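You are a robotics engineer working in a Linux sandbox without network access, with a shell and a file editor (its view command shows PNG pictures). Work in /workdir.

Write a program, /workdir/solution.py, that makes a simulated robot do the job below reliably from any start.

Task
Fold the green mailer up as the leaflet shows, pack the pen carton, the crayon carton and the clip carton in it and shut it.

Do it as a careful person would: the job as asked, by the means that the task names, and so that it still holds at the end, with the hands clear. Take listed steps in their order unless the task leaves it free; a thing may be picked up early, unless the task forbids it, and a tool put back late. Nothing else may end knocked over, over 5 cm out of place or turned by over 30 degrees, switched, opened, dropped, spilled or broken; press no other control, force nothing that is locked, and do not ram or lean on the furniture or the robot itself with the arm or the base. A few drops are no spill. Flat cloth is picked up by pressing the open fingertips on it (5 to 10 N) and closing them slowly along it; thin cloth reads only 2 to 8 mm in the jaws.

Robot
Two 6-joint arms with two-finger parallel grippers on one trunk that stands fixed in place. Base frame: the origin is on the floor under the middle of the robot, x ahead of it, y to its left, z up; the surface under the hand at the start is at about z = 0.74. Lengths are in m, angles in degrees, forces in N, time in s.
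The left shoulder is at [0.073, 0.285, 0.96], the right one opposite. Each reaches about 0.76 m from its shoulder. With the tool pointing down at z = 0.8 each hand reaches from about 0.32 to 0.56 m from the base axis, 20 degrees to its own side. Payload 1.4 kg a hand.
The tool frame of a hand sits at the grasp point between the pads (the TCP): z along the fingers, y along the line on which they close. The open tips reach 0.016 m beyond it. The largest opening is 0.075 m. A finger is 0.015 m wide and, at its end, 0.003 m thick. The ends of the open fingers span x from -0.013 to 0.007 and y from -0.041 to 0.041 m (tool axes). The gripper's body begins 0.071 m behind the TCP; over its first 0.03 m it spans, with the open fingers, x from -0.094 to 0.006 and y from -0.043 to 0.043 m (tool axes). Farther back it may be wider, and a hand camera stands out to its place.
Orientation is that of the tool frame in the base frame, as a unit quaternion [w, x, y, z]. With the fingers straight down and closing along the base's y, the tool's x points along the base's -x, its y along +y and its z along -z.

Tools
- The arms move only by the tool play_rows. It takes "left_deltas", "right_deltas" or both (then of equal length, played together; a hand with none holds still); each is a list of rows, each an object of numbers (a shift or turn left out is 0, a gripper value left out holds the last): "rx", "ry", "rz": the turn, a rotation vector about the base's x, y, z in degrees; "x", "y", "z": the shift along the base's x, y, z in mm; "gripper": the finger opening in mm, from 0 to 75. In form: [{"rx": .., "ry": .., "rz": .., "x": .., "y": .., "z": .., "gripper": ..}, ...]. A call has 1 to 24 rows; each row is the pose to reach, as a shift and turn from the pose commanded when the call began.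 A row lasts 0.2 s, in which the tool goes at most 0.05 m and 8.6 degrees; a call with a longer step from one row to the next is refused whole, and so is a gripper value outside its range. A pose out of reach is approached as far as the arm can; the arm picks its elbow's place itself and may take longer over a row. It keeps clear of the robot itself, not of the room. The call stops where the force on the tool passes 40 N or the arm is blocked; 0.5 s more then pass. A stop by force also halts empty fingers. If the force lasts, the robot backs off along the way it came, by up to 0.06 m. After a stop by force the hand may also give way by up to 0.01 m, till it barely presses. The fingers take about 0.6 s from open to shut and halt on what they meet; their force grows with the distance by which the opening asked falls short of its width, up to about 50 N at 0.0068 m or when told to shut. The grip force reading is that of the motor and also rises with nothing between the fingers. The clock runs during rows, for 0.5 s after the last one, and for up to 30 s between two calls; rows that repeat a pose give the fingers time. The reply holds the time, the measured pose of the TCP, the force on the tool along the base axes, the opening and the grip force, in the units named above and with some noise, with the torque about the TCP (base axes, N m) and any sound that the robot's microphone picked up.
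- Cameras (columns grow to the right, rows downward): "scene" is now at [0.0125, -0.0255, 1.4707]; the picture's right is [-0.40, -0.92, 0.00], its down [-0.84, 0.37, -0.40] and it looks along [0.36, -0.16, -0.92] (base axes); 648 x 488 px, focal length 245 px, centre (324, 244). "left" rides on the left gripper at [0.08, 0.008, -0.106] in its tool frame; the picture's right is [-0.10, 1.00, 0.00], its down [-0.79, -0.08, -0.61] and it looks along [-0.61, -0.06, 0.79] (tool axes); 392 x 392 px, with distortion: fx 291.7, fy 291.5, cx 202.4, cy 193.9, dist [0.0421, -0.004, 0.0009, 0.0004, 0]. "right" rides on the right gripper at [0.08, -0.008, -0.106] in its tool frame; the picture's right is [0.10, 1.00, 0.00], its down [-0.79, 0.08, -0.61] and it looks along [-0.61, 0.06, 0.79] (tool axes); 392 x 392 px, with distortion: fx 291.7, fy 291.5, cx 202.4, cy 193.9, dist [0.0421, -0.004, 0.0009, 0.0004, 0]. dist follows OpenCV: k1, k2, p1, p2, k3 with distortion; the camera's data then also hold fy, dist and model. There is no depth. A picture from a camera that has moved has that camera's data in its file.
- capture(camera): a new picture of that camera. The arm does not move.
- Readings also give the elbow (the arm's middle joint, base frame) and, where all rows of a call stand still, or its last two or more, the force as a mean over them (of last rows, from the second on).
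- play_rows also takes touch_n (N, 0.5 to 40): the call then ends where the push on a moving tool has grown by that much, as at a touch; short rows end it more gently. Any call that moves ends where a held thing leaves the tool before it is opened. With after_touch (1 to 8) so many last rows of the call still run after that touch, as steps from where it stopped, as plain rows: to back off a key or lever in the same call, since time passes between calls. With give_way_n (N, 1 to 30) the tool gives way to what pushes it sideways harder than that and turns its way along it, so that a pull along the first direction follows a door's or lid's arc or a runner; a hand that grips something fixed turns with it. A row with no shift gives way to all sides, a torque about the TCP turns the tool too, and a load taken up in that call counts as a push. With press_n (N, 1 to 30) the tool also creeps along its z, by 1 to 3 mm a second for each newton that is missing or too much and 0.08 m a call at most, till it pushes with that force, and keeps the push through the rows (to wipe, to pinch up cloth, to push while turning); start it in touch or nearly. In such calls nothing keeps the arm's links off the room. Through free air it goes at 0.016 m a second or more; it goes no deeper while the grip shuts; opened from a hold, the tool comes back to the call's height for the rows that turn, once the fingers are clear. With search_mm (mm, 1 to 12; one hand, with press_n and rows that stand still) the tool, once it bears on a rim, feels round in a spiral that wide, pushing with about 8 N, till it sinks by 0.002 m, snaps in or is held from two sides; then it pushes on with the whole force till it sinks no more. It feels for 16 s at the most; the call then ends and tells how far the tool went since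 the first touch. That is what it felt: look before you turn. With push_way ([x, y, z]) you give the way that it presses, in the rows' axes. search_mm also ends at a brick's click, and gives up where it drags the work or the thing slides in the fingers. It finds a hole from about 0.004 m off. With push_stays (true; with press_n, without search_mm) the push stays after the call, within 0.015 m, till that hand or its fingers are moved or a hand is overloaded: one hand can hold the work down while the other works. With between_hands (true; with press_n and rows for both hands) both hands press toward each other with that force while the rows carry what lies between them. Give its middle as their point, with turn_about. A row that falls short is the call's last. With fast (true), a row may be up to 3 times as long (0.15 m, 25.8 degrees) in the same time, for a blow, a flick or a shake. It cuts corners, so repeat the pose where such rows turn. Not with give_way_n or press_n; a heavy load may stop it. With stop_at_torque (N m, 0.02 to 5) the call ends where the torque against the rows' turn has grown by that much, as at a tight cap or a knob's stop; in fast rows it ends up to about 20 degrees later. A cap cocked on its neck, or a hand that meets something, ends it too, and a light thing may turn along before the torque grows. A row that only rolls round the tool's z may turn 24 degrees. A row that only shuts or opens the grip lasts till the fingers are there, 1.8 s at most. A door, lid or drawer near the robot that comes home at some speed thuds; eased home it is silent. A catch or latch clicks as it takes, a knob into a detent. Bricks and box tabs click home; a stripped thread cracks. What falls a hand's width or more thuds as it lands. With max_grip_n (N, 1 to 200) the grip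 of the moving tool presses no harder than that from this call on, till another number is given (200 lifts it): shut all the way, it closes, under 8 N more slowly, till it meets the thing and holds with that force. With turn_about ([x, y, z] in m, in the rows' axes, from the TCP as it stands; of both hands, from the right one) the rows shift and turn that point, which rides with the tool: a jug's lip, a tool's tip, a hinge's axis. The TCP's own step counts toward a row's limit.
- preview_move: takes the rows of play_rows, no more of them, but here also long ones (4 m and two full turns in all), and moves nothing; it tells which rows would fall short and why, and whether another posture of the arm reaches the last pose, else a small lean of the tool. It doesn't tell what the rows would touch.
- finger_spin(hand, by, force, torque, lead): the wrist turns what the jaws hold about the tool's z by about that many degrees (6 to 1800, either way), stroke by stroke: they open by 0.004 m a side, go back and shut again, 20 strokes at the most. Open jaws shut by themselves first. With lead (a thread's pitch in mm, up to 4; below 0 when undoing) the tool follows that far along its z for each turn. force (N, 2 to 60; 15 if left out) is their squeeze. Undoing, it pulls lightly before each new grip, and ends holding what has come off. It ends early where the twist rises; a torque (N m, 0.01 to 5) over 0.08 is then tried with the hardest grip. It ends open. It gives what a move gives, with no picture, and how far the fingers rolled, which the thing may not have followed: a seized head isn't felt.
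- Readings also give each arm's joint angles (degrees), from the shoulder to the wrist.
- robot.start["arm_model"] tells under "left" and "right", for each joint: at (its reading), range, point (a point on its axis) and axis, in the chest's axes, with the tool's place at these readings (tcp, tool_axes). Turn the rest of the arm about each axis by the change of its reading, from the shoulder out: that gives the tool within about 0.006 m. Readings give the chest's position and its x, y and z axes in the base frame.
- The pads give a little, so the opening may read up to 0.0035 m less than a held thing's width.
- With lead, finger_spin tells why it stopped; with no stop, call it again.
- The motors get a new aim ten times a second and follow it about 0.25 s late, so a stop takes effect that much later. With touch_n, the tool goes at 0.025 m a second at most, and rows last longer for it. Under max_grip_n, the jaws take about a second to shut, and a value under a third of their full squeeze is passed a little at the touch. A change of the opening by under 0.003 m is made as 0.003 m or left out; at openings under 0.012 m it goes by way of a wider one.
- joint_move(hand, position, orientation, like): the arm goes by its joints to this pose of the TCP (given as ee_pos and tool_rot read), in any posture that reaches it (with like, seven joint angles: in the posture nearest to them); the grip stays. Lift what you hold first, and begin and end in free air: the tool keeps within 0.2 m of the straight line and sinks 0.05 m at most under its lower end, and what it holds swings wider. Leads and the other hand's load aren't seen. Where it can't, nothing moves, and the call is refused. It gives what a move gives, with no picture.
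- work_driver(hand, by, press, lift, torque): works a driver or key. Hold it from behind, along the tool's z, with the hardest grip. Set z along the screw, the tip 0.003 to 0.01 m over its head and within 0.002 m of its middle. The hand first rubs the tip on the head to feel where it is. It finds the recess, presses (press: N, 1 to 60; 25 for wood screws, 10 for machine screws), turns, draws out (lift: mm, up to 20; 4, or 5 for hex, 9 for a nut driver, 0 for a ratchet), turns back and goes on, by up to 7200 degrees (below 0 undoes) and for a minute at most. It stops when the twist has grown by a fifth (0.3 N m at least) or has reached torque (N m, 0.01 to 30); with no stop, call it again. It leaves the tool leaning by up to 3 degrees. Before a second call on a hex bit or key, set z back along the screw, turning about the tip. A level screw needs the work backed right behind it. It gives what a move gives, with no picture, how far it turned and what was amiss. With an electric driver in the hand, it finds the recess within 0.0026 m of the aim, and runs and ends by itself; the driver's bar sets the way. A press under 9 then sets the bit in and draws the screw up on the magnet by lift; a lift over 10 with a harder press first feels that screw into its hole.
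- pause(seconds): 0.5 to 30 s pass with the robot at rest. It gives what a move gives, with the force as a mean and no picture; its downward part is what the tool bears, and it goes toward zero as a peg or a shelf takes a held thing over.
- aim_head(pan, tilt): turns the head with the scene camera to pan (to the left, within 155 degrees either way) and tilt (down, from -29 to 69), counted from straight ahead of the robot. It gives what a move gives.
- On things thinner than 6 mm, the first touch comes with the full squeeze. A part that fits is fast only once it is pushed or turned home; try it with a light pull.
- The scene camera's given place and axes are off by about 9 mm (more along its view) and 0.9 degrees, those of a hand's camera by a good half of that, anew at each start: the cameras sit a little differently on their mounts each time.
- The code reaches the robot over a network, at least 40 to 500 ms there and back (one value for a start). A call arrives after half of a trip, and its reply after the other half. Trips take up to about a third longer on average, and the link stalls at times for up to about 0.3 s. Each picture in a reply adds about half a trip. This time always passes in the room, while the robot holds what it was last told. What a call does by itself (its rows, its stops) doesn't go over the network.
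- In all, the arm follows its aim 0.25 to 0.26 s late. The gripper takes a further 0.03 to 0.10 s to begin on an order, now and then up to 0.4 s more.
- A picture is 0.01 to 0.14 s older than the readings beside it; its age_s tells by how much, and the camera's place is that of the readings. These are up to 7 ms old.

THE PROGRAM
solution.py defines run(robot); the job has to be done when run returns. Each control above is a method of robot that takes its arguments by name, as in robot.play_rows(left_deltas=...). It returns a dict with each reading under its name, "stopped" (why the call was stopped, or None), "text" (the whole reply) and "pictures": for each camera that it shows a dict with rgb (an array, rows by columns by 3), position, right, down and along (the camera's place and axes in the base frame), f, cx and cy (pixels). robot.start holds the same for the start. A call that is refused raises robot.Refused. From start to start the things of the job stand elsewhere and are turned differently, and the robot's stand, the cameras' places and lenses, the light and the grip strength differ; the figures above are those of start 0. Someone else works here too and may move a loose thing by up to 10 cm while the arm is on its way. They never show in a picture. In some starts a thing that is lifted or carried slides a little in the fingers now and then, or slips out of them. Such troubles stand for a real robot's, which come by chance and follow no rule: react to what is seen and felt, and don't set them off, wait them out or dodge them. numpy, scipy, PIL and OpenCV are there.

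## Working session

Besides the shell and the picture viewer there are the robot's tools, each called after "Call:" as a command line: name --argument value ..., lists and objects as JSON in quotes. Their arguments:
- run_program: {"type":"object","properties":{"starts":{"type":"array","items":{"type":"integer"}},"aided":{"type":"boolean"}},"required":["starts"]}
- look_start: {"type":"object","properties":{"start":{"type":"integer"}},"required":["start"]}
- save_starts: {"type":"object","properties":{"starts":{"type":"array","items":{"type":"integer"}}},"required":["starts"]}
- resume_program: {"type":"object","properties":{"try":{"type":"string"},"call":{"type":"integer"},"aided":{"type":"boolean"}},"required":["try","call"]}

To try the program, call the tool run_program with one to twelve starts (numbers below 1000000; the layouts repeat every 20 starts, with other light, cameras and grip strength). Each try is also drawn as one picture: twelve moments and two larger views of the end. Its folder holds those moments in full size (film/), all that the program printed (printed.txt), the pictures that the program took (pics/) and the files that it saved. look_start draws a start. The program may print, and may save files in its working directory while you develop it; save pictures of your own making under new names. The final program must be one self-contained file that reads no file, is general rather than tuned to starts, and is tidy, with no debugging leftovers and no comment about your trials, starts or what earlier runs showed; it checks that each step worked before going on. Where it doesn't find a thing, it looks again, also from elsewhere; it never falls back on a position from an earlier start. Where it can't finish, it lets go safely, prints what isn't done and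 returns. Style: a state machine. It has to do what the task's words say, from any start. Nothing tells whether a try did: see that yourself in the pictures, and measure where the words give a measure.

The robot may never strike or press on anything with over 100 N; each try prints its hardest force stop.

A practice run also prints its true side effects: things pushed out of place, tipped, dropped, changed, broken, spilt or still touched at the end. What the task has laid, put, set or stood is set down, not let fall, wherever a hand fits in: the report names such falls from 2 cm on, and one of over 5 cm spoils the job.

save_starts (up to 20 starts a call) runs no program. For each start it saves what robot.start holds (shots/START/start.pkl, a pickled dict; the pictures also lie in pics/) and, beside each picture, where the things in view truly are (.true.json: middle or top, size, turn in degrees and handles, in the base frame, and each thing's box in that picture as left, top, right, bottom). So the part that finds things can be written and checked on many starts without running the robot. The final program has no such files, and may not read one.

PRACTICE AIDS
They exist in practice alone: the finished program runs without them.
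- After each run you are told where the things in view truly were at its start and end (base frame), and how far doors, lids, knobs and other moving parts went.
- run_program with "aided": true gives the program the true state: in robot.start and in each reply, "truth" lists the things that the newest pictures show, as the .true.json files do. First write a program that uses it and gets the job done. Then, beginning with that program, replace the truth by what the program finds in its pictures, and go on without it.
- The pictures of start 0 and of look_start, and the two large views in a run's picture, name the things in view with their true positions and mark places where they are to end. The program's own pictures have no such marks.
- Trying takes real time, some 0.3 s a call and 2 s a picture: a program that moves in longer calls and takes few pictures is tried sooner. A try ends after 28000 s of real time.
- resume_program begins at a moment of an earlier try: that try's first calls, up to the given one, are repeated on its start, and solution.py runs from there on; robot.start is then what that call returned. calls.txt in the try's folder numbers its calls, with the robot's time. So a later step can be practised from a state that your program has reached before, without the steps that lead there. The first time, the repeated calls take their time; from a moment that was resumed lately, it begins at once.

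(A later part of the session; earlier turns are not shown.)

```bash
cd /workdir; cat src/f_walls.py src/g_sides.py
```

```text
    # -- front and back wall

    def free_wing(self):
        """Peel the right lid wing up a little, so that a finger can get under it."""
        self.hold('left', 188, 40, (80, 25, 20), 18, (0, -2.5))
        reach = np.linalg.norm((self.hands.local(shoulder('right')) - (194, -160, 0))[:2])
        axes = lean('right', 0, 10 + max(reach - 505, 0) / 4, 10)
        self.hands.swing(right=Goal((190, -165, 80), axes, 60, -1))
        self.look(hands=['right'])
        for push in (6.5, 8, 5.5):
            if self.angle('right lid wing') > 9:
                break
            tip, finger = self.peel('right', (194, -154.5), (0, 1), 62, axes, 60, push=push)
            self.hands.move(right=[Goal(p, axes, 60, finger) for p in (tip, (194, -162, tip[2]), (190, -165, 80))], speed=80)
            self.look({'right lid wing': 18}, {'right lid wing': 0}, hands=['right'])
        self.require('right lid wing', 9)

    def fork(self, hinge, angle, force=0.0, v=-101, grip=20):
        """The right hand's lower finger under the lid, which is raised about this hinge."""
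        p, n = on_wall(hinge, angle, 172 - hinge, v)
        way = blend(angle, (0, 0.15 + max(self.sight.pose[0] - 365, 0) / 200, 0.82, -0.55), (45, 0, 0.87, -0.5))
        return Goal(p + 2 * n, pointing(way, np.cross(n, way)), grip, -1, force * n)

    def scoop(self):
        axes = self.fork(0, 0).axes
        self.hands.swing(right=Goal((178, -190, 60), axes, 36, -1))
        self.hands.move(right=Goal((178, -176, 12), axes, 36, -1))
        self.hands.move(right=Goal((178, -168, 4), axes, 36, -1), speed=25)
        self.hands.move(right=Goal((172, -103, 6), axes, 20, -1), speed=60)
        self.note('under', 'right', -1)

    def crease_front(self):
        """With the front wall held down, lift all the rest, so that the wall stays raised."""
        self.hold('left', -95, 20, (72, 0, 25), 16, guess={'right lid wing': 25})
        self.hands.move(right=[self.fork(-56.5, a, 1.5) for a in (10, 25, 45, 66)])
        self.note('up', 'right', -1, ('scene',))
        self.hands.move(right=[self.fork(-56.5, a) for a in (45, 25, 12)])
        self.unhold('left')
        self.sight.expect({'front wall': 21}, 5)

    def lift_back(self):
        self.hold('left', -25, -55, (85, 20, 22), 19, guess={'back wall': 16, 'lid': 4, 'right lid wing': 32})
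        self.hands.move(right=[self.fork(56.5, a, 2 + a / 100) for a in (30, 50, 70, 90, 104)], speed=80)
        self.note('up', 'right', -1, ('scene',))
        self.hands.move(right=[self.fork(56.5, 80), self.fork(56.5, 50, grip=40), self.fork(56.5, 50, v=-190, grip=40)])
        self.look(*({'back wall': a, 'lid': 0, 'right lid wing': 20} for a in (48, 25, 0)), hands=['right'])
        self.require('back wall', 30)

    @staticmethod
    def behind_back(angle, force=0.0, v=-58, radius=68, ahead=0.0):
        p, n = on_wall(56.5, angle, radius, v)
        way = blend(angle, (40, 0.03, 0.9, -0.4), (90, -0.25, 0.8, -0.52), (130, -0.33, 0.67, -0.67)) + (ahead, 0, 0)
        return Goal(p - 7 * n, pointing(way, np.cross(UP, way)), 0, 0, force * (n + 0.2 * vec(n[2], 0, -n[0])))

    def bend_back(self):
        start, push = self.sight.angles['back wall'], self.behind_back

        def pushing(angle, extra=0.0):
            return push(angle, extra + blend(angle, (start, 0), (108, 2.5), (120, 6), (135, 8), (160, 9))[0])
        self.hands.swing(right=push(start, 0, -205, 85, 0.17))
        self.hands.move(right=[push(start - 14, 0, -170, 72, 0.15), push(start - 14)], speed=80)
        self.hands.move(right=[pushing(a) for a in (70, 90, 108)])
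        self.sweep('right', pushing, 108, 138, step=11)
        self.hands.move(right=[push(125), push(100), push(72), push(60, 0, -180, 80, 0.2)])
        self.unhold('left')
        self.inspect({'back wall': 70, 'lid': -14}, {'back wall': 50, 'lid': 0})
        self.require('back wall', 60)

    def flatten_front(self):
        """Push the front wall up by its edge and over onto the floor, so that it stays upright."""
        self.hold('left', 22, 4, (80, 1, 34), 19, (-2, 0))
        start = self.sight.angles['front wall']
        depth = min(73 * np.sin(np.radians(start)) - 4, 16)

        def push(angle, extra=None, back=0, up=0):
            p, n = on_wall(-56.5, 180 - angle, 73, -66)
            n, out = -n, unit(p - vec(-56.5, -66, BOARD / 2))
            axes = lean('right', 90, *blend(angle, (20, 18, 18), (45, 25, 22), (100, 28, 25), (140, 18, 22)))
            way = axes[:, 2] if axes[:, 2] @ n < 0 else -out
            normal, inward, deep = blend(angle, (20, 2.5, 2.5, depth), (36, 2.5, 3.5, depth), (50, 3.6, 2.5, depth),
                                         (70, 4, 0, 16), (100, 4.5, -0.5, 16), (135, 7, -1.2, 16), (150, 10, -1.5, 16))
            normal *= np.clip((angle - start) / 15, 0, 1)
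            force = 0 * n if extra is None else (normal + extra) * n - inward * out
            return Goal(p - 1.5 * n + deep * way - vec(back, 0, -up), axes, blend(angle, (45, 50), (90, 34))[0], 1, force)
        self.hands.swing(right=push(start, back=10, up=50))
        self.hands.move(right=push(start, back=10), speed=60)
        self.hands.move(right=[push(start), push(start, 0)], speed=50)
        self.note('engaged', 'right', 1)
        self.hands.move(right=[push(a, 0) for a in np.linspace(start, max(80, start + 5), 8)[1:]])
        self.note('up', 'right', 1, ('scene',))
        self.look({'front wall': 70}, {'front wall': start})
        self.require('front wall', 45)
        self.hands.move(right=[push(a, 0) for a in (95, 110, 125)], speed=80)
        self.look({'front wall': 122})
        self.hands.move(right=[push(a, 0) for a in (135, 146)], speed=80)
        self.note('over', 'right', 1, ('scene',))
        self.hands.press('right', vec(6, 0, -19))
        self.note('flat', 'right', 1, ('scene',))
        self.hands.ease('right')
        self.note('eased', 'right', 1, ('scene',))
        self.hands.move(right=[push(120, -4), push(100, -4), push(88)], speed=80)
        self.hands.move(right=push(75, back=10), speed=25)
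        self.hands.move(right=push(75, back=15, up=70))
        self.hands.resync('right')
        self.look(*({'front wall': wall, 'left front ear': ears, 'right front ear': ears}
                    for wall, ears in ((81, -33), (74, -12))), hands=['right'])
        self.unhold('left')

    # -- ears and side walls

    @staticmethod
    def on_front(angle, grip, down=0.0, off=0.0):
        """The left hand's near pad on the front wall's outer face, from above."""
        p, n = on_wall(-56.5, 180 - angle, 46, 63)
        return Goal(p + (1.5 + off) * n, turn(0, angle - 90, 0) @ lean('left', 90, 0, 26), grip, -1, -down * UP)

    def grip_front(self):
        stand = self.sight.angles['front wall']
        astride, above = self.on_front(stand, 44, off=18), self.on_front(stand, 44, off=18)
        above.tip -= 70 * above.axes[:, 2]
        self.hands.swing(left=above)
        self.hands.move(left=astride, speed=60)
        self.hands.move(left=[self.on_front(stand, 12, off=4), self.on_front(stand, 0, 4)], speed=25)
        self.carry('left', self.on_front(83, 0), self.work_place(376, 5))
        self.hands.move(left=self.on_front(83, 0, 10))
        self.note('gripped', 'left', -1, ('scene',))
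        self.look({'front wall': 83}, spread=3)

    def leave_front(self):
        clear = self.on_front(83, 30, off=12)
        clear.tip -= 60 * clear.axes[:, 2]
        self.hands.move(left=[self.on_front(83, 0), self.on_front(83, 30, off=12), clear], speed=60)

    @staticmethod
    def on_corner(hand, wall, angle, grip, force=(0, 0, 0), out=80, off=0.0):
        """The fingers, from the side, astride of an end wall; the outer pad is `off` mm from it."""
        ahead = AHEAD[wall]
        p, n = on_wall(56.5, angle, 50, SIDE[hand] * out)
        p = (p - (1.5 + off) * n) * (ahead, 1, 0) + 51 * UP
        axes = turn(0, ahead * min(90 - angle, 12), 0) @ lean(hand, *CORNER_TILT[wall])
        return Goal(p, axes, grip, -SIDE[hand], force)

    def grip_back(self):
        """Take the back wall by its left end, and stand it upright."""
        stand = self.sight.angles['back wall']
        outside = self.on_corner('left', 'back', stand, 60, out=190, off=30)
        self.hands.swing(left=[self.aside('left'), outside.shifted(vec(-20, 20, 70)), outside])
        self.hands.move(left=self.on_corner('left', 'back', stand, 60, out=84, off=30), speed=80)
        self.note('astride', 'left', -1, ('scene', 'left'))
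        self.hands.move(left=[self.on_corner('left', 'back', 76, 24, out=84, off=3),
                              self.on_corner('left', 'back', 81, 0, -3 * UP, 84)], speed=40)
        self.hands.move(left=self.on_corner('left', 'back', 81, 0, -10 * UP, 84))
        self.note('gripped', 'left', -1, ('scene', 'left'))

    def fold_ear(self, hand, wall):
        """Push an ear round the corner and pinch it flat onto its wall, which is held upright."""
        ahead, ear = AHEAD[wall], f'{hand} {wall} ear'
        start, axes = self.sight.angles[ear], self.on_corner(hand, wall, 90, 0).axes

        def push(angle, force=0.0, radius=33):
            p, R = ride(ear, {f'{wall} wall': 84, ear: angle}, mirrored(hand, ahead * 105, 100 + radius, -3), np.eye(3))
            return Goal(p, axes, blend(angle, (20, 0), (75, 58))[0], SIDE[hand], force * R[:, 2])
        behind = push(start)
        behind.tip[0] = ahead * (max(ahead * push(start, radius=r).tip[0] for r in (0, 51)) + 27)
        self.hands.swing(**{hand: [Goal(behind.tip + mirrored(hand, 0, 35, z), axes, 0) for z in (80, 30)]})
        self.hands.move(**{hand: behind}, speed=80)
        self.hands.move(**{hand: [push(a, 1.5 + max(a, 0) / 90) for a in np.linspace(start, 90, 7)[1:]]}, speed=80)
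        self.note('in', hand, SIDE[hand], ('scene',))
        self.hands.move(**{hand: [push(a, 3) for a in (110, 130, 145)]}, speed=60)
        self.note('round', hand, SIDE[hand], ('scene',))
        self.hands.move(**{hand: [self.on_corner(hand, wall, 83, 24, mirrored(hand, 0, -2, 0), 76),
                                  self.on_corner(hand, wall, 83, 4)]}, speed=30)
        self.hands.move(**{hand: [self.on_corner(hand, wall, 83, 0, -8 * UP)] * 2})
        self.note('pinched', hand, 0, ('scene',))
        self.look({ear: 172, f'{wall} wall': 84}, spread=3)
        if not 3.3 < self.hands.opening(hand) < 9:
            raise Trouble(f'the {ear} is not between the fingers')

    def leave_corner(self, hand, wall, stand=83):
        """Draw the hand out sideways, the outer finger keeping the wall at this angle to the last."""
        self.hands.move(**{hand: [self.on_corner(hand, wall, stand, 0), self.on_corner(hand, wall, stand, 12),
                                  self.on_corner(hand, wall, stand, 34, out=86)]}, speed=25)
        self.hands.move(**{hand: self.on_corner(hand, wall, stand, 44, out=112)}, speed=25)
        self.hands.move(**{hand: self.on_corner(hand, wall, stand, 44, out=150)})
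        self.sight.expect({f'{hand} {wall} ear': 100}, 4)

    def leave_back(self):
        self.hands.move(left=[self.on_corner('left', 'back', 81, 0, out=84), self.on_corner('left', 'back', 81, 30, out=84, off=13),
                              self.on_corner('left', 'back', 81, 30, out=185, off=13)], speed=80)

    @staticmethod
    def on_side(hand, outer, total, radius, tilt, grip, force=0.0, drag=0.0):
        """The inner finger on an inner wall, which is folded over its outer wall by `total`."""
        top = np.clip(total - 35, total * 0.4, 95)
        angles = {f'{hand} outer wall': outer, f'{hand} wall top': top, f'{hand} inner wall': total - top}
        p, R = ride(f'{hand} inner wall', angles, mirrored(hand, -3, 183 + radius, 0), np.eye(3))
        return Goal(p, lean(hand, 0, blend(tilt, (30, 32), (48, 24))[0], tilt), grip, -SIDE[hand], force * R[:, 2] + drag * SIDE[hand] * R[:, 1])

    def raise_side(self, hand, grasp, pivot):
        """While the other hand rocks the mailer about the line `pivot` mm from its middle, get under a side flap."""
        holder, axes = OTHER[hand], lean(hand, 0, 24, 48)
        R, on_table = turn(4.5 * SIDE[hand], 0, 0), mirrored(holder, 0, pivot, 0)
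        rocked = Goal(on_table + R @ (grasp.tip - on_table) + 2 * UP, R @ grasp.axes, grasp.grip, grasp.finger)
        self.hands.swing(**{hand: Goal(mirrored(hand, -8, 280, 70), axes, 0)})
        self.hands.move(**{hand: Goal(mirrored(hand, -8, 270, 14), axes, 0), holder: rocked}, speed=80)
        self.note('rocked', hand, 0, ('scene',))
        self.hands.move(**{hand: [Goal(mirrored(hand, -8, out, 9), axes, 0) for out in (262, 232)]}, speed=60)
        self.hands.move(**{hand: self.on_side(hand, 12, 0, 52, 48, 0, 0.7), holder: grasp}, speed=40)
        self.note('under', hand, 0, ('scene',))
        self.hands.move(**{hand: [self.on_side(hand, *step) for step in (
            (30, 0, 48, 48, 0, 1.2), (55, 0, 42, 48, 0, 1.3), (78, 0, 40, 48, 0, 1.3), (90, 15, 38, 48, 25, 1.7))]}, speed=80)
        self.note('up', hand, 0, ('scene',))

    def look_at_side(self, hand, guess):
        self.look(*({f'{hand} outer wall': outer, f'{hand} wall top': 7, f'{hand} inner wall': 6, **guess} for outer in (90, 0)), spread=5)
        self.require(f'{hand} outer wall', 75)

    def fold_side(self, hand):
        """Roll the inner wall over the ears and pinch it home."""
        self.hands.move(**{hand: [self.on_side(hand, 90, 50, 38, 48, 55, 1.8),
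                                  self.on_side(hand, 90, 75, 40, 42, 62, 2, 0.5)]}, speed=80)
        self.look({f'{hand} outer wall': 90, f'{hand} wall top': 68, f'{hand} inner wall': 10}, spread=5)
        for step in ((95, 45, 24, 58, 2.2, 1), (115, 52, 8, 57, 2, 1.2), (140, 58, 0, 48, 2, 1.2),
                     (160, 61, 0, 32, 1.5, 1), (172, 62, 0, 18, 1, 1), (180, 62, 0, 0)):
            self.hands.move(**{hand: self.on_side(hand, 90, *step)}, speed=60)
            self.note(str(step[0]), hand, -SIDE[hand], ('scene',))

    @staticmethod
    def on_rim(hand, u=-4, z=15, ahead=32, grip=0, down=0.0):
        """The fingers astride of a finished side wall."""
        return Goal(mirrored(hand, u, 100, z), lean(hand, 0, ahead, 0), grip, 0, -down * UP)

    def latch(self, hand):
        """Ease the pinch and work the inner wall down till its tabs click into their slots."""
        self.hands.sounds.clear()
        for _ in range(3):
            self.hands.move(**{hand: [self.on_rim(hand, down=5)] * 4}, options={'max_grip_n': 4})
            self.hands.move(**{hand: [self.on_rim(hand, u, 13, ahead, down=8) for u, ahead in ((8, 38), (-10, 28), (-4, 32))]},
                            speed=40, rate=15)
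            self.note('wiggled', hand, 0, ('scene',))
            if 'click' in ' '.join(self.hands.sounds):
                break
        else:
            raise Trouble(f'the tabs of the {hand} wall have not clicked')
        self.locked.update({f'{hand} {name}': 90 for name in ('outer wall', 'wall top', 'inner wall', 'front ear', 'back ear')})
        self.locked.update({'front wall': 89.5, 'back wall': 90})
        self.hands.move(**{hand: [self.on_rim(hand, 10, 22, 40, 16), self.on_rim(hand, 10, 12, 40, 16, 12)]}, speed=25)
        self.note('seated', hand, 0, ('scene',))
        self.hands.move(**{hand: [self.on_rim(hand, 0, 24, 32, 16)] + [self.on_rim(hand, 0, 24, 32)] * 3}, speed=40, options={'max_grip_n': 200})
```

```bash
cd /workdir; cat src/h_pack.py src/i_lid.py src/j_main.py
```

```text
    # -- the cartons

    def place_of(self, carton):
        """A carton's middle and its heading in degrees, in the mailer's frame."""
        return self.hands.local(carton.centre), np.degrees(carton.heading - self.sight.pose[2])

    def seek(self, name):
        """Find a carton with the scene camera, or else with the hands' cameras."""
        self.hands.swing(**{hand: self.stood_back(hand) for hand in HANDS})
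        self.look()
        carton = find_carton(self.picture('scene'), name)
        for x, out, *tilt in ((330, 330, 0, 10, 0), (440, 330, 0, 15, 20), (380, 430, 0, 15, -15), (280, 280, 0, 0, 30)):
            if carton is None:
                self.hands.swing(**{hand: self.over_table(hand, x, out, 210, *tilt) for hand in HANDS})
                carton = find_carton(self.picture('left'), name) or find_carton(self.picture('right'), name)
        if carton is None:
            raise Trouble(f'the {name} carton is not to be seen')
        return carton

    def from_above(self, hand, tip, yaws, tilts, grip, room=True):
        """The first of these ways to reach down to a point that the arm can take, clear of the mailer."""
        away = unit((tip - self.hands.local(shoulder(hand))) * (1, 1, 0))
        edges = self.hands.local(self.sight.shape().edges()[0])
        for tilt, inward in tilts:
            for yaw in yaws:
                goal = Goal(tip, aim(yaw, tilt * away[0], tilt * away[1] - SIDE[hand] * inward), grip)
                try:
                    elbow = min(self.hands.posture(hand, g, leeway=1)[2] for g in (goal, goal.shifted(100 * UP)))
                except Trouble:
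                    continue
                in_the_way = (np.abs((edges - tip) @ goal.axes)[:, :2] < (105, 42 + grip / 2)).all(1).any()
                if elbow > np.radians(38) and not (room and in_the_way):
                    return goal
        return None

    def grasp_for(self, hand, carton):
        """The fingers astride of a carton's width, or None where they cannot get there."""
        middle, heading = self.place_of(carton)
        yaw = (heading - PACKING_YAW[hand] + 90) % 180 - 90 + PACKING_YAW[hand]
        return self.from_above(hand, middle * (1, 1, 0) + 4 * UP, (yaw, yaw + 180), ((0, 0), (4, 0), (8, 0)), 75)

    def draw_near(self, hand, carton):
        """Slide a carton, by a fingertip on it, to where it can be gripped."""
        middle, heading = self.place_of(carton)
        foot = self.hands.local(shoulder(hand)) * (1, 1, 0) + middle[2] * UP
        end = mirrored(hand, middle[0], max(SIDE[hand] * middle[1], 285), middle[2])
        end = foot + unit(end - foot) * min(np.linalg.norm(end - foot), 470)
        along = spin(UP * np.radians(heading))[:, 0]
        lead = carton.size[0] / 2 - 25 if abs(along @ unit(end - middle)) > 0.8 else 0
        spot = middle + along * lead * np.sign(along @ (end - middle)) + carton.size[2] / 2 * UP
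        down = self.from_above(hand, spot, (0, PACKING_YAW[hand], -PACKING_YAW[hand]),
                               [(tilt, inward) for inward in (0, 15, 30) for tilt in (0, 10, 20, 30, 40, 50)], 0)
        if down is None:
            raise Trouble('a carton lies out of reach')
        self.hands.swing(**{hand: down.shifted(100 * UP)})
        self.hands.move(**{hand: down.shifted(10 * UP)})
        self.hands.move(**{hand: [down, down.shifted(0, force=-3 * UP)]}, speed=25)
        self.hands.move(**{hand: down.shifted(end - middle, force=1.5 * unit(end - middle) - 3 * UP)}, speed=60)
        self.note('drawn', hand, 0, ('scene',))
        self.lift(hand)

    def look_down(self, hand, goal, name, level=0):
        """Find a carton with the camera of a hand that stands over it."""
        self.hands.move(**{hand: goal.shifted(110 * UP + 20 * goal.axes[:, 0], 75)})
        return find_carton(self.picture(hand), name, level)

    def pick_up(self, hand, grasp, width):
        self.hands.move(**{hand: [grasp.shifted(60 * UP), grasp.shifted(20 * UP)]})
        self.hands.move(**{hand: grasp}, speed=30)
        self.hands.move(**{hand: [grasp.shifted(0, 0)] * 6}, options={'max_grip_n': 22})
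        self.note('gripped', hand, 0, ('scene',))
        if abs(self.hands.opening(hand) - width + 1.5) > 6:
            raise Trouble('the carton is not between the fingers')
        self.hands.carrying = True

    def put_in(self, hand, grasp, level, width):
        """Carry the carton low to the mailer's side, then over the wall and down onto what lies there."""
        hang = np.clip(self.hands.tip(hand)[2], 2, 8)
        down = self.from_above(hand, vec(-2, 0, level + hang), [PACKING_YAW[hand]], ((0, 0), (4, 0), (8, 0)), 0, room=False)
        if down is None:
            raise Trouble('the mailer stands out of reach')
        beside = Goal(mirrored(hand, -25, 235, 32), down.axes, 0)
        self.hands.move(**{hand: [grasp.shifted(6 * UP, 0), grasp.shifted(28 * UP, 0)]}, speed=60)
        outward = mirrored(hand, 0, max(300 - abs(grasp.tip[1]), 0), 28)
        self.hands.swing(**{hand: [grasp.shifted(outward, 0), beside.shifted(mirrored(hand, 0, 60, 0)), beside]})
        self.hands.move(**{hand: [beside.shifted(70 * UP), Goal((-2, 0, 102), down.axes, 0)]}, speed=100)
        self.note('over', hand, 0, ('scene', hand))
        if abs(self.hands.opening(hand) - width + 1.5) > 6:
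            raise Trouble('the carton has slipped out')
        self.hands.move(**{hand: down.shifted(14 * UP)}, speed=70)
        self.hands.carrying = False
        self.hands.move(**{hand: down.shifted(0, force=-2 * UP)}, speed=25)
        self.note('down', hand, 0, ('scene',))
        self.hands.move(**{hand: [down.shifted(0, width + 16)] * 4}, options={'max_grip_n': 200})
        self.hands.move(**{hand: [down.shifted(height * UP, width + 16) for height in (25, 90)]}, speed=70)
        return down

    def pack(self, name):
        """One attempt to get this carton onto the pile in the mailer."""
        carton = self.seek(name)
        hand = 'left' if self.place_of(carton)[0][1] > 0 else 'right'
        grasp = self.grasp_for(hand, carton)
        print('  carton', name, carton.centre, np.degrees(carton.heading), carton.size, grasp is None)  # DEV
        if grasp is None:
            return self.draw_near(hand, carton)
        self.hands.swing(**{hand: grasp.shifted(110 * UP)})
        carton = self.look_down(hand, grasp, name)
        print('  close', carton and carton.centre, carton and np.degrees(carton.heading))  # DEV
        grasp = carton and self.grasp_for(hand, carton)
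        if grasp is None:
            return None
        level = BOARD + sum(CARTONS[packed][2] for packed in self.packed)
        self.pick_up(hand, grasp, carton.size[1])
        down = self.put_in(hand, grasp, level, carton.size[1])
        carton = self.look_down(hand, Goal(4 * UP, down.axes, 75), name, level)
        print('  inside', carton and self.place_of(carton))  # DEV
        self.hands.move(**{hand: Goal(mirrored(hand, -25, 235, 120), down.axes, 75)})
        self.packed.append(name)

    # -- the lid

    @staticmethod
    def on_lid(hand, lid, grip, force=(0, 0, 0), out=74, off=0.0):
        """The fingers, from the side, astride of the lid; the rear pad is `off` mm behind it."""
        p, _ = ride('lid', {'back wall': 90, 'lid': lid}, mirrored(hand, 190, out, -off), np.eye(3))
        return Goal(p, turn(0, -lid, 0) @ lean(hand, -84, 0, 58), grip, -SIDE[hand], force)

    def grip_lid(self, hand):
        stand = self.sight.angles['lid']
        self.hands.swing(**{hand: self.on_lid(hand, stand, 60, out=190, off=24)})
        self.hands.move(**{hand: self.on_lid(hand, stand, 60, out=80, off=24)}, speed=80)
        self.hands.move(**{hand: [self.on_lid(hand, stand, 16, out=80, off=5), self.on_lid(hand, stand, 0, out=80)]}, speed=30)
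        if self.hands.opening(hand) < 1:
            raise Trouble('the lid is not between the fingers')
        self.carry(hand, self.on_lid(hand, -12, 0, out=80), (382, -35, 0))
        self.hands.move(**{hand: self.on_lid(hand, -12, 0, -6 * UP, 80)}, speed=40)
        self.note('gripped', hand, 0, ('scene',))
        self.look({'lid': -9}, spread=3)

    @staticmethod
    def on_tuck(lid, tuck, force=0.0, radius=52, off=0.0):
        """The right hand's fingertips on the tuck flap's outer face, their slanted edges toward it."""
        p, R = ride('tuck flap', {'back wall': 90, 'lid': lid, 'tuck flap': tuck}, (239.3 + radius, -22, -off), np.eye(3))
        p[2] = max(p[2], 84)
        return Goal(p, lean('right', 0, blend(lid + tuck, (70, 12), (135, 30), (170, 34))[0], 5), 50, 0, force * R[:, 2])

    @staticmethod
    def round_tuck(lid, tuck, grip, out=65, off=0.0, force=0.0, radius=36):
        """The right hand's fingers, from the side, astride of the tuck flap."""
        p, R = ride('tuck flap', {'back wall': 90, 'lid': lid, 'tuck flap': tuck}, (239.3 + radius, -out, -off), np.eye(3))
        return Goal(p, turn(0, -min(lid + tuck, 88), 0) @ lean('right', -86, 0, 58), grip, 1, force * R[:, 2])

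    def bend_tuck(self, lid=-12):
        """Grip the tuck flap and roll it forward; the outer finger alone pushes it the last part of the way."""
        start = self.sight.angles['tuck flap']
        self.hands.swing(right=self.round_tuck(lid, start, 50, 130, 22))
        self.hands.move(right=self.round_tuck(lid, start, 50, off=22), speed=80)
        self.hands.move(right=[self.round_tuck(lid, start, 14, off=5), self.round_tuck(lid, start, 0)], speed=30)
        self.hands.move(right=[self.round_tuck(lid, tuck, 0, force=1) for tuck in (20, 40, 60, 80, 100)])
        self.note('rolled', 'right', 1, ('scene',))
        self.hands.move(right=[self.round_tuck(lid, 56, 0), self.round_tuck(lid, 50, 30, off=12),
                               self.round_tuck(lid, 50, 30, 130, 12)], speed=80)
        self.look({'tuck flap': 48}, {'tuck flap': 20})
        self.require('tuck flap', 35)

    def press_tuck(self, lid=-8):
        """Push the tuck flap down past square, so that it keeps a good bend."""
        start = self.angle('tuck flap')
        above = self.on_tuck(lid, start, off=25)
        self.hands.swing(right=above.shifted(vec(0, -125, 0)))
        self.hands.move(right=above)
        self.sweep('right', lambda a, extra: self.on_tuck(lid, a, blend(a, (start, 0), (95, 4.5))[0] + extra), start, 122)
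        self.hands.move(right=[self.on_tuck(lid, 95, 2), self.on_tuck(lid, 66, off=25),
                               self.on_tuck(lid, 66, off=25).shifted(vec(-20, -140, 10))], speed=80)
        self.look({'tuck flap': 65}, {'tuck flap': start}, hands=['right'])
        self.require('tuck flap', 56)

    def fold_wing(self, hand, grasp, lid=-8, grip=13):
        """Push a wing round and pinch it toward the lid, which the other hand has in this grasp."""
        wing, holder = f'{hand} lid wing', OTHER[hand]
        start, axes = self.sight.angles[wing], self.on_lid(hand, lid, 0).axes

        def push(angle, force=0.0):
            radius = blend(angle, (100, 50), (145, 40))[0]
            p, R = ride(wing, {'back wall': 90, 'lid': lid, wing: angle}, mirrored(hand, 194, 92 + radius, -3), np.eye(3))
            return Goal(p, axes, blend(angle, (20, 0), (75, 72), (110, 72), (145, 56))[0], SIDE[hand], force * R[:, 2])

        def pushing(angles, force):
            goals = [push(a, force) for a in angles]
            moments = [np.cross(g.tip - grasp.tip, g.force)[2] * (a < 100) for a, g in zip(angles, goals)]
            self.hands.move(**{hand: goals, holder: [
                Goal(grasp.tip, spin(-UP * m / 12000) @ grasp.axes, 0, grasp.finger, grasp.force - g.force)
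                for g, m in zip(goals, moments)]}, speed=70)
        behind = push(start)
        behind.tip[0] = push(0).tip[0] + 27
        self.hands.swing(**{hand: Goal(behind.tip + mirrored(hand, 0, 60, 30), axes, 0)})
        self.hands.move(**{hand: behind}, speed=80)
        self.hands.move(**{hand: push(start)}, speed=60)
        pushing(np.linspace(start, 90, 7)[1:], 2.5)
        self.note('in', hand, SIDE[hand], ('scene',))
        pushing((110, 130, 145), 2.5)
        self.note('round', hand, SIDE[hand], ('scene',))
        self.hands.move(**{hand: [self.on_lid(hand, lid, 28, mirrored(hand, 0, -1, 0), 60),
                                  self.on_lid(hand, lid, grip, out=60)], holder: [grasp] * 2}, speed=30)
        self.hands.move(**{hand: [self.on_lid(hand, lid, grip, (0, 0, 0 if grip else -6), 60)] * 2})
        self.note('pinched', hand, 0, ('scene',))

    def leave_lid(self, hand, lid=-8):
        self.hands.move(**{hand: [self.on_lid(hand, lid, 20, out=66), self.on_lid(hand, lid, 44, out=76, off=3)]}, speed=25)
        self.hands.move(**{hand: self.on_lid(hand, lid, 50, out=105, off=8)}, speed=25)
        self.hands.move(**{hand: self.on_lid(hand, lid, 50, out=170, off=8)})

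    def change_to_tuck(self, lid=-10):
        """The right hand takes the tuck flap, and the left one lets go of the lid; gives the new grasp."""
        tuck = self.angle('tuck flap')
        grasp = self.round_tuck(lid, tuck, 0).shifted(0, force=-4 * UP)
        self.hands.swing(right=self.round_tuck(lid, tuck, 44, 130, 20))
        self.hands.move(right=self.round_tuck(lid, tuck, 44, off=20), speed=80)
        self.hands.move(right=[self.round_tuck(lid, tuck, 14, off=5), grasp], speed=30)
        self.note('regrip', 'right', 1, ('scene',))
        if self.hands.opening('right') < 1:
            raise Trouble('the tuck flap is not between the fingers')
        self.hands.move(left=[self.on_lid('left', -12, 0, out=80), self.on_lid('left', -12, 36, out=80, off=15),
                              self.on_lid('left', -12, 36, out=185, off=15)], speed=80)
        self.look()
        return grasp

    def tip_lid(self):
        """Draw the lid forward by the tuck flap, so that it stays leaning over the box, and let go."""
        tuck = self.angle('tuck flap')
        self.hands.move(right=[self.round_tuck(lid, bend, 0).shifted(0, force=(-pull, 0, -down)) for lid, bend, down, pull in (
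            (-6, 74, 5, 0.5), (4, 80, 5, 1), (16, 72, 4, 1), (26, 62, 3, 0.5), (32, 56, 3, 0))], speed=40)
        self.note('tipped', 'right', 1, ('scene',))
        self.hands.move(right=[self.round_tuck(16, tuck, 0), self.round_tuck(16, tuck, 30, off=12),
                               self.round_tuck(16, tuck, 30, 140, 12)], speed=60)

    @staticmethod
    def behind_lid(lid, force=0.0, v=36, off=4.0):
        """The left hand's shut fingers on the lid's outer face."""
        p, R = ride('lid', {'back wall': 90, 'lid': lid}, (197.5, v, -off), np.eye(3))
        way = blend(lid, (0, -0.25, -0.8, -0.52), (45, -0.05, -0.72, -0.7), (90, 0, -0.6, -0.8))
        return Goal(p, pointing(way, np.cross(way, UP)), 0, 0, force * R[:, 2])

    def tuck_in(self):
        """The left hand lowers the lid while the right one curls the tuck flap in behind the front wall."""
        lid, tuck = self.angle('lid'), self.angle('tuck flap')
        self.hands.swing(left=self.behind_lid(lid, v=170, off=30), right=self.on_tuck(lid, tuck, off=60))
        self.hands.move(left=self.behind_lid(lid, off=20), right=self.on_tuck(lid, tuck, off=15), speed=80)
        self.hands.move(left=self.behind_lid(lid, off=10), right=self.on_tuck(lid, tuck), speed=40)
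        trim = np.zeros(3)
        for lid, tuck, push, curl in ((lid + 7, 78, 0, 1.4), (20, 92, 0, 2.8), (24, 104, 0, 3.6), (28, 110, 1, 4),
                                      (36, 112, 2.5, 4.4), (44, 112, 3, 4.6), (52, 112, 3.2, 4.4), (61, 112, 3.4, 3.4)):
            goal = self.on_tuck(min(lid, 56), tuck, curl)
            self.hands.move(left=self.behind_lid(lid, push, off=4 if push else 12), right=goal.shifted(trim, force=goal.force), speed=60)
            self.look({'lid': lid - 2, 'tuck flap': tuck + 3}, spread=5)
            trim[0] = np.clip(trim[0] + 0.5 * (goal.tip - self.hands.tip('right'))[0], -15, 15)
        away = self.on_tuck(56, 112).shifted(vec(-25, 0, 5))
        self.hands.move(right=away, left=self.behind_lid(68, 3.4), speed=40)
        self.hands.move(right=away.shifted(vec(-10, -60, 60)))
        self.look({'lid': 66, 'tuck flap': 104})

    def press_lid(self):
        for lid, tuck in ((80, 96), (92, 88)):
            self.hands.move(left=self.behind_lid(lid, 5), speed=50)
            self.look({'lid': min(lid + 3, 91), 'tuck flap': tuck})
        self.hands.move(left=self.behind_lid(90, off=30), speed=30)

    # -- the states; each gives the name of the next

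    def state_survey(self):
        self.survey()
        self.calibrate()
        self.inspect()
        return 'crease walls'

    def state_crease_walls(self):
        self.centre(355)
        self.free_wing()
        self.scoop()
        self.unhold('left')
        self.crease_front()
        self.lift_back()
        self.bend_back()
        self.require('front wall', 12)
        return 'front wall'

    def state_front_wall(self):
        self.centre(385)
        self.flatten_front()
        self.inspect()
        self.require('front wall', 75)
        return 'ears'

    def state_ears(self):
        self.grip_front()
        self.fold_ear('right', 'front')
        self.leave_front()
        self.look()
        self.fold_ear('left', 'front')
        self.leave_corner('left', 'front')
        self.look()
        self.grip_back()
        self.leave_corner('right', 'front', 91)
        self.look({'back wall': 85, 'front wall': 87}, spread=4)
        self.fold_ear('right', 'back')
        self.leave_back()
        self.look()
        self.fold_ear('left', 'back')
        self.leave_corner('right', 'back')
        self.look(hands=['right'])
        return 'right side'

    def state_right_side(self):
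        self.carry('left', self.on_corner('left', 'back', 76, 0), self.work_place(372))
        grasp = self.on_corner('left', 'back', 76, 0, -10 * UP)
        self.hands.move(left=grasp)
        self.look({'back wall': 82}, spread=4)
        self.raise_side('right', grasp, 252)
        self.hands.move(left=self.on_corner('left', 'back', 85, 0, -10 * UP))
        self.look_at_side('right', {'back wall': 89})
        self.fold_side('right')
        self.latch('right')
        self.look()
        self.leave_corner('left', 'back', 85)
        self.look()
        return 'left side'

    def state_left_side(self):
        grasp = self.on_rim('right', 0, 24, 32, 0, 8)
        self.carry('right', self.on_rim('right', 0, 24, 32), self.work_place(385, -45))
        self.hands.move(right=grasp)
        self.look()
        self.raise_side('left', grasp, 105)
        self.look_at_side('left', {})
        self.fold_side('left')
        self.latch('left')
        self.look()
        self.sight.loosen((max(362, self.home[0] - 80), np.clip(self.home[1] - 25, -75, 35), 0))
        self.hands.move(**{hand: self.on_rim(hand, 0, 24, 32) for hand in HANDS}, speed=60, rate=15)
        self.look()
        self.hands.move(**{hand: [self.on_rim(hand, 0, 24, 32, 30), self.on_rim(hand, -50, 100, 32, 30)] for hand in HANDS}, speed=60)
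        self.inspect()
        return 'pack'

    def state_pack(self):
        for name in CARTONS:
            if name not in self.packed:
                self.pack(name)
                return 'pack'
        self.inspect()
        return 'flaps'

    def state_flaps(self):
        self.grip_lid('left')
        self.bend_tuck()
        self.press_tuck()
        self.fold_wing('right', self.on_lid('left', -12, 0, -6 * UP, 80))
        self.leave_lid('right')
        self.look({'right lid wing': 92}, {'right lid wing': 55}, {'right lid wing': 20}, hands=['right'])
        self.require('right lid wing', 83)
        self.fold_wing('left', self.change_to_tuck())
        self.leave_lid('left')
        self.hands.swing(left=self.aside('left'))
        self.look({'left lid wing': 92}, {'left lid wing': 55}, {'left lid wing': 10}, hands=['left'])
        self.require('left lid wing', 83)
        self.tip_lid()
        self.inspect({'lid': 6}, {'lid': -10})
        return 'shut'

    def state_shut(self):
        self.tuck_in()
        self.press_lid()
        self.inspect({'lid': 91}, {'lid': 70}, {'lid': 45, 'tuck flap': 66})
        self.require('lid', 85)
        return 'done'

    def run(self, state='survey'):
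        for _ in range(30):
            print('##', state, self.robot.n)  # DEV
            self.ckpt(state)
            if state == 'done':
                return
            state = getattr(self, 'state_' + state.replace(' ', '_'))()
```

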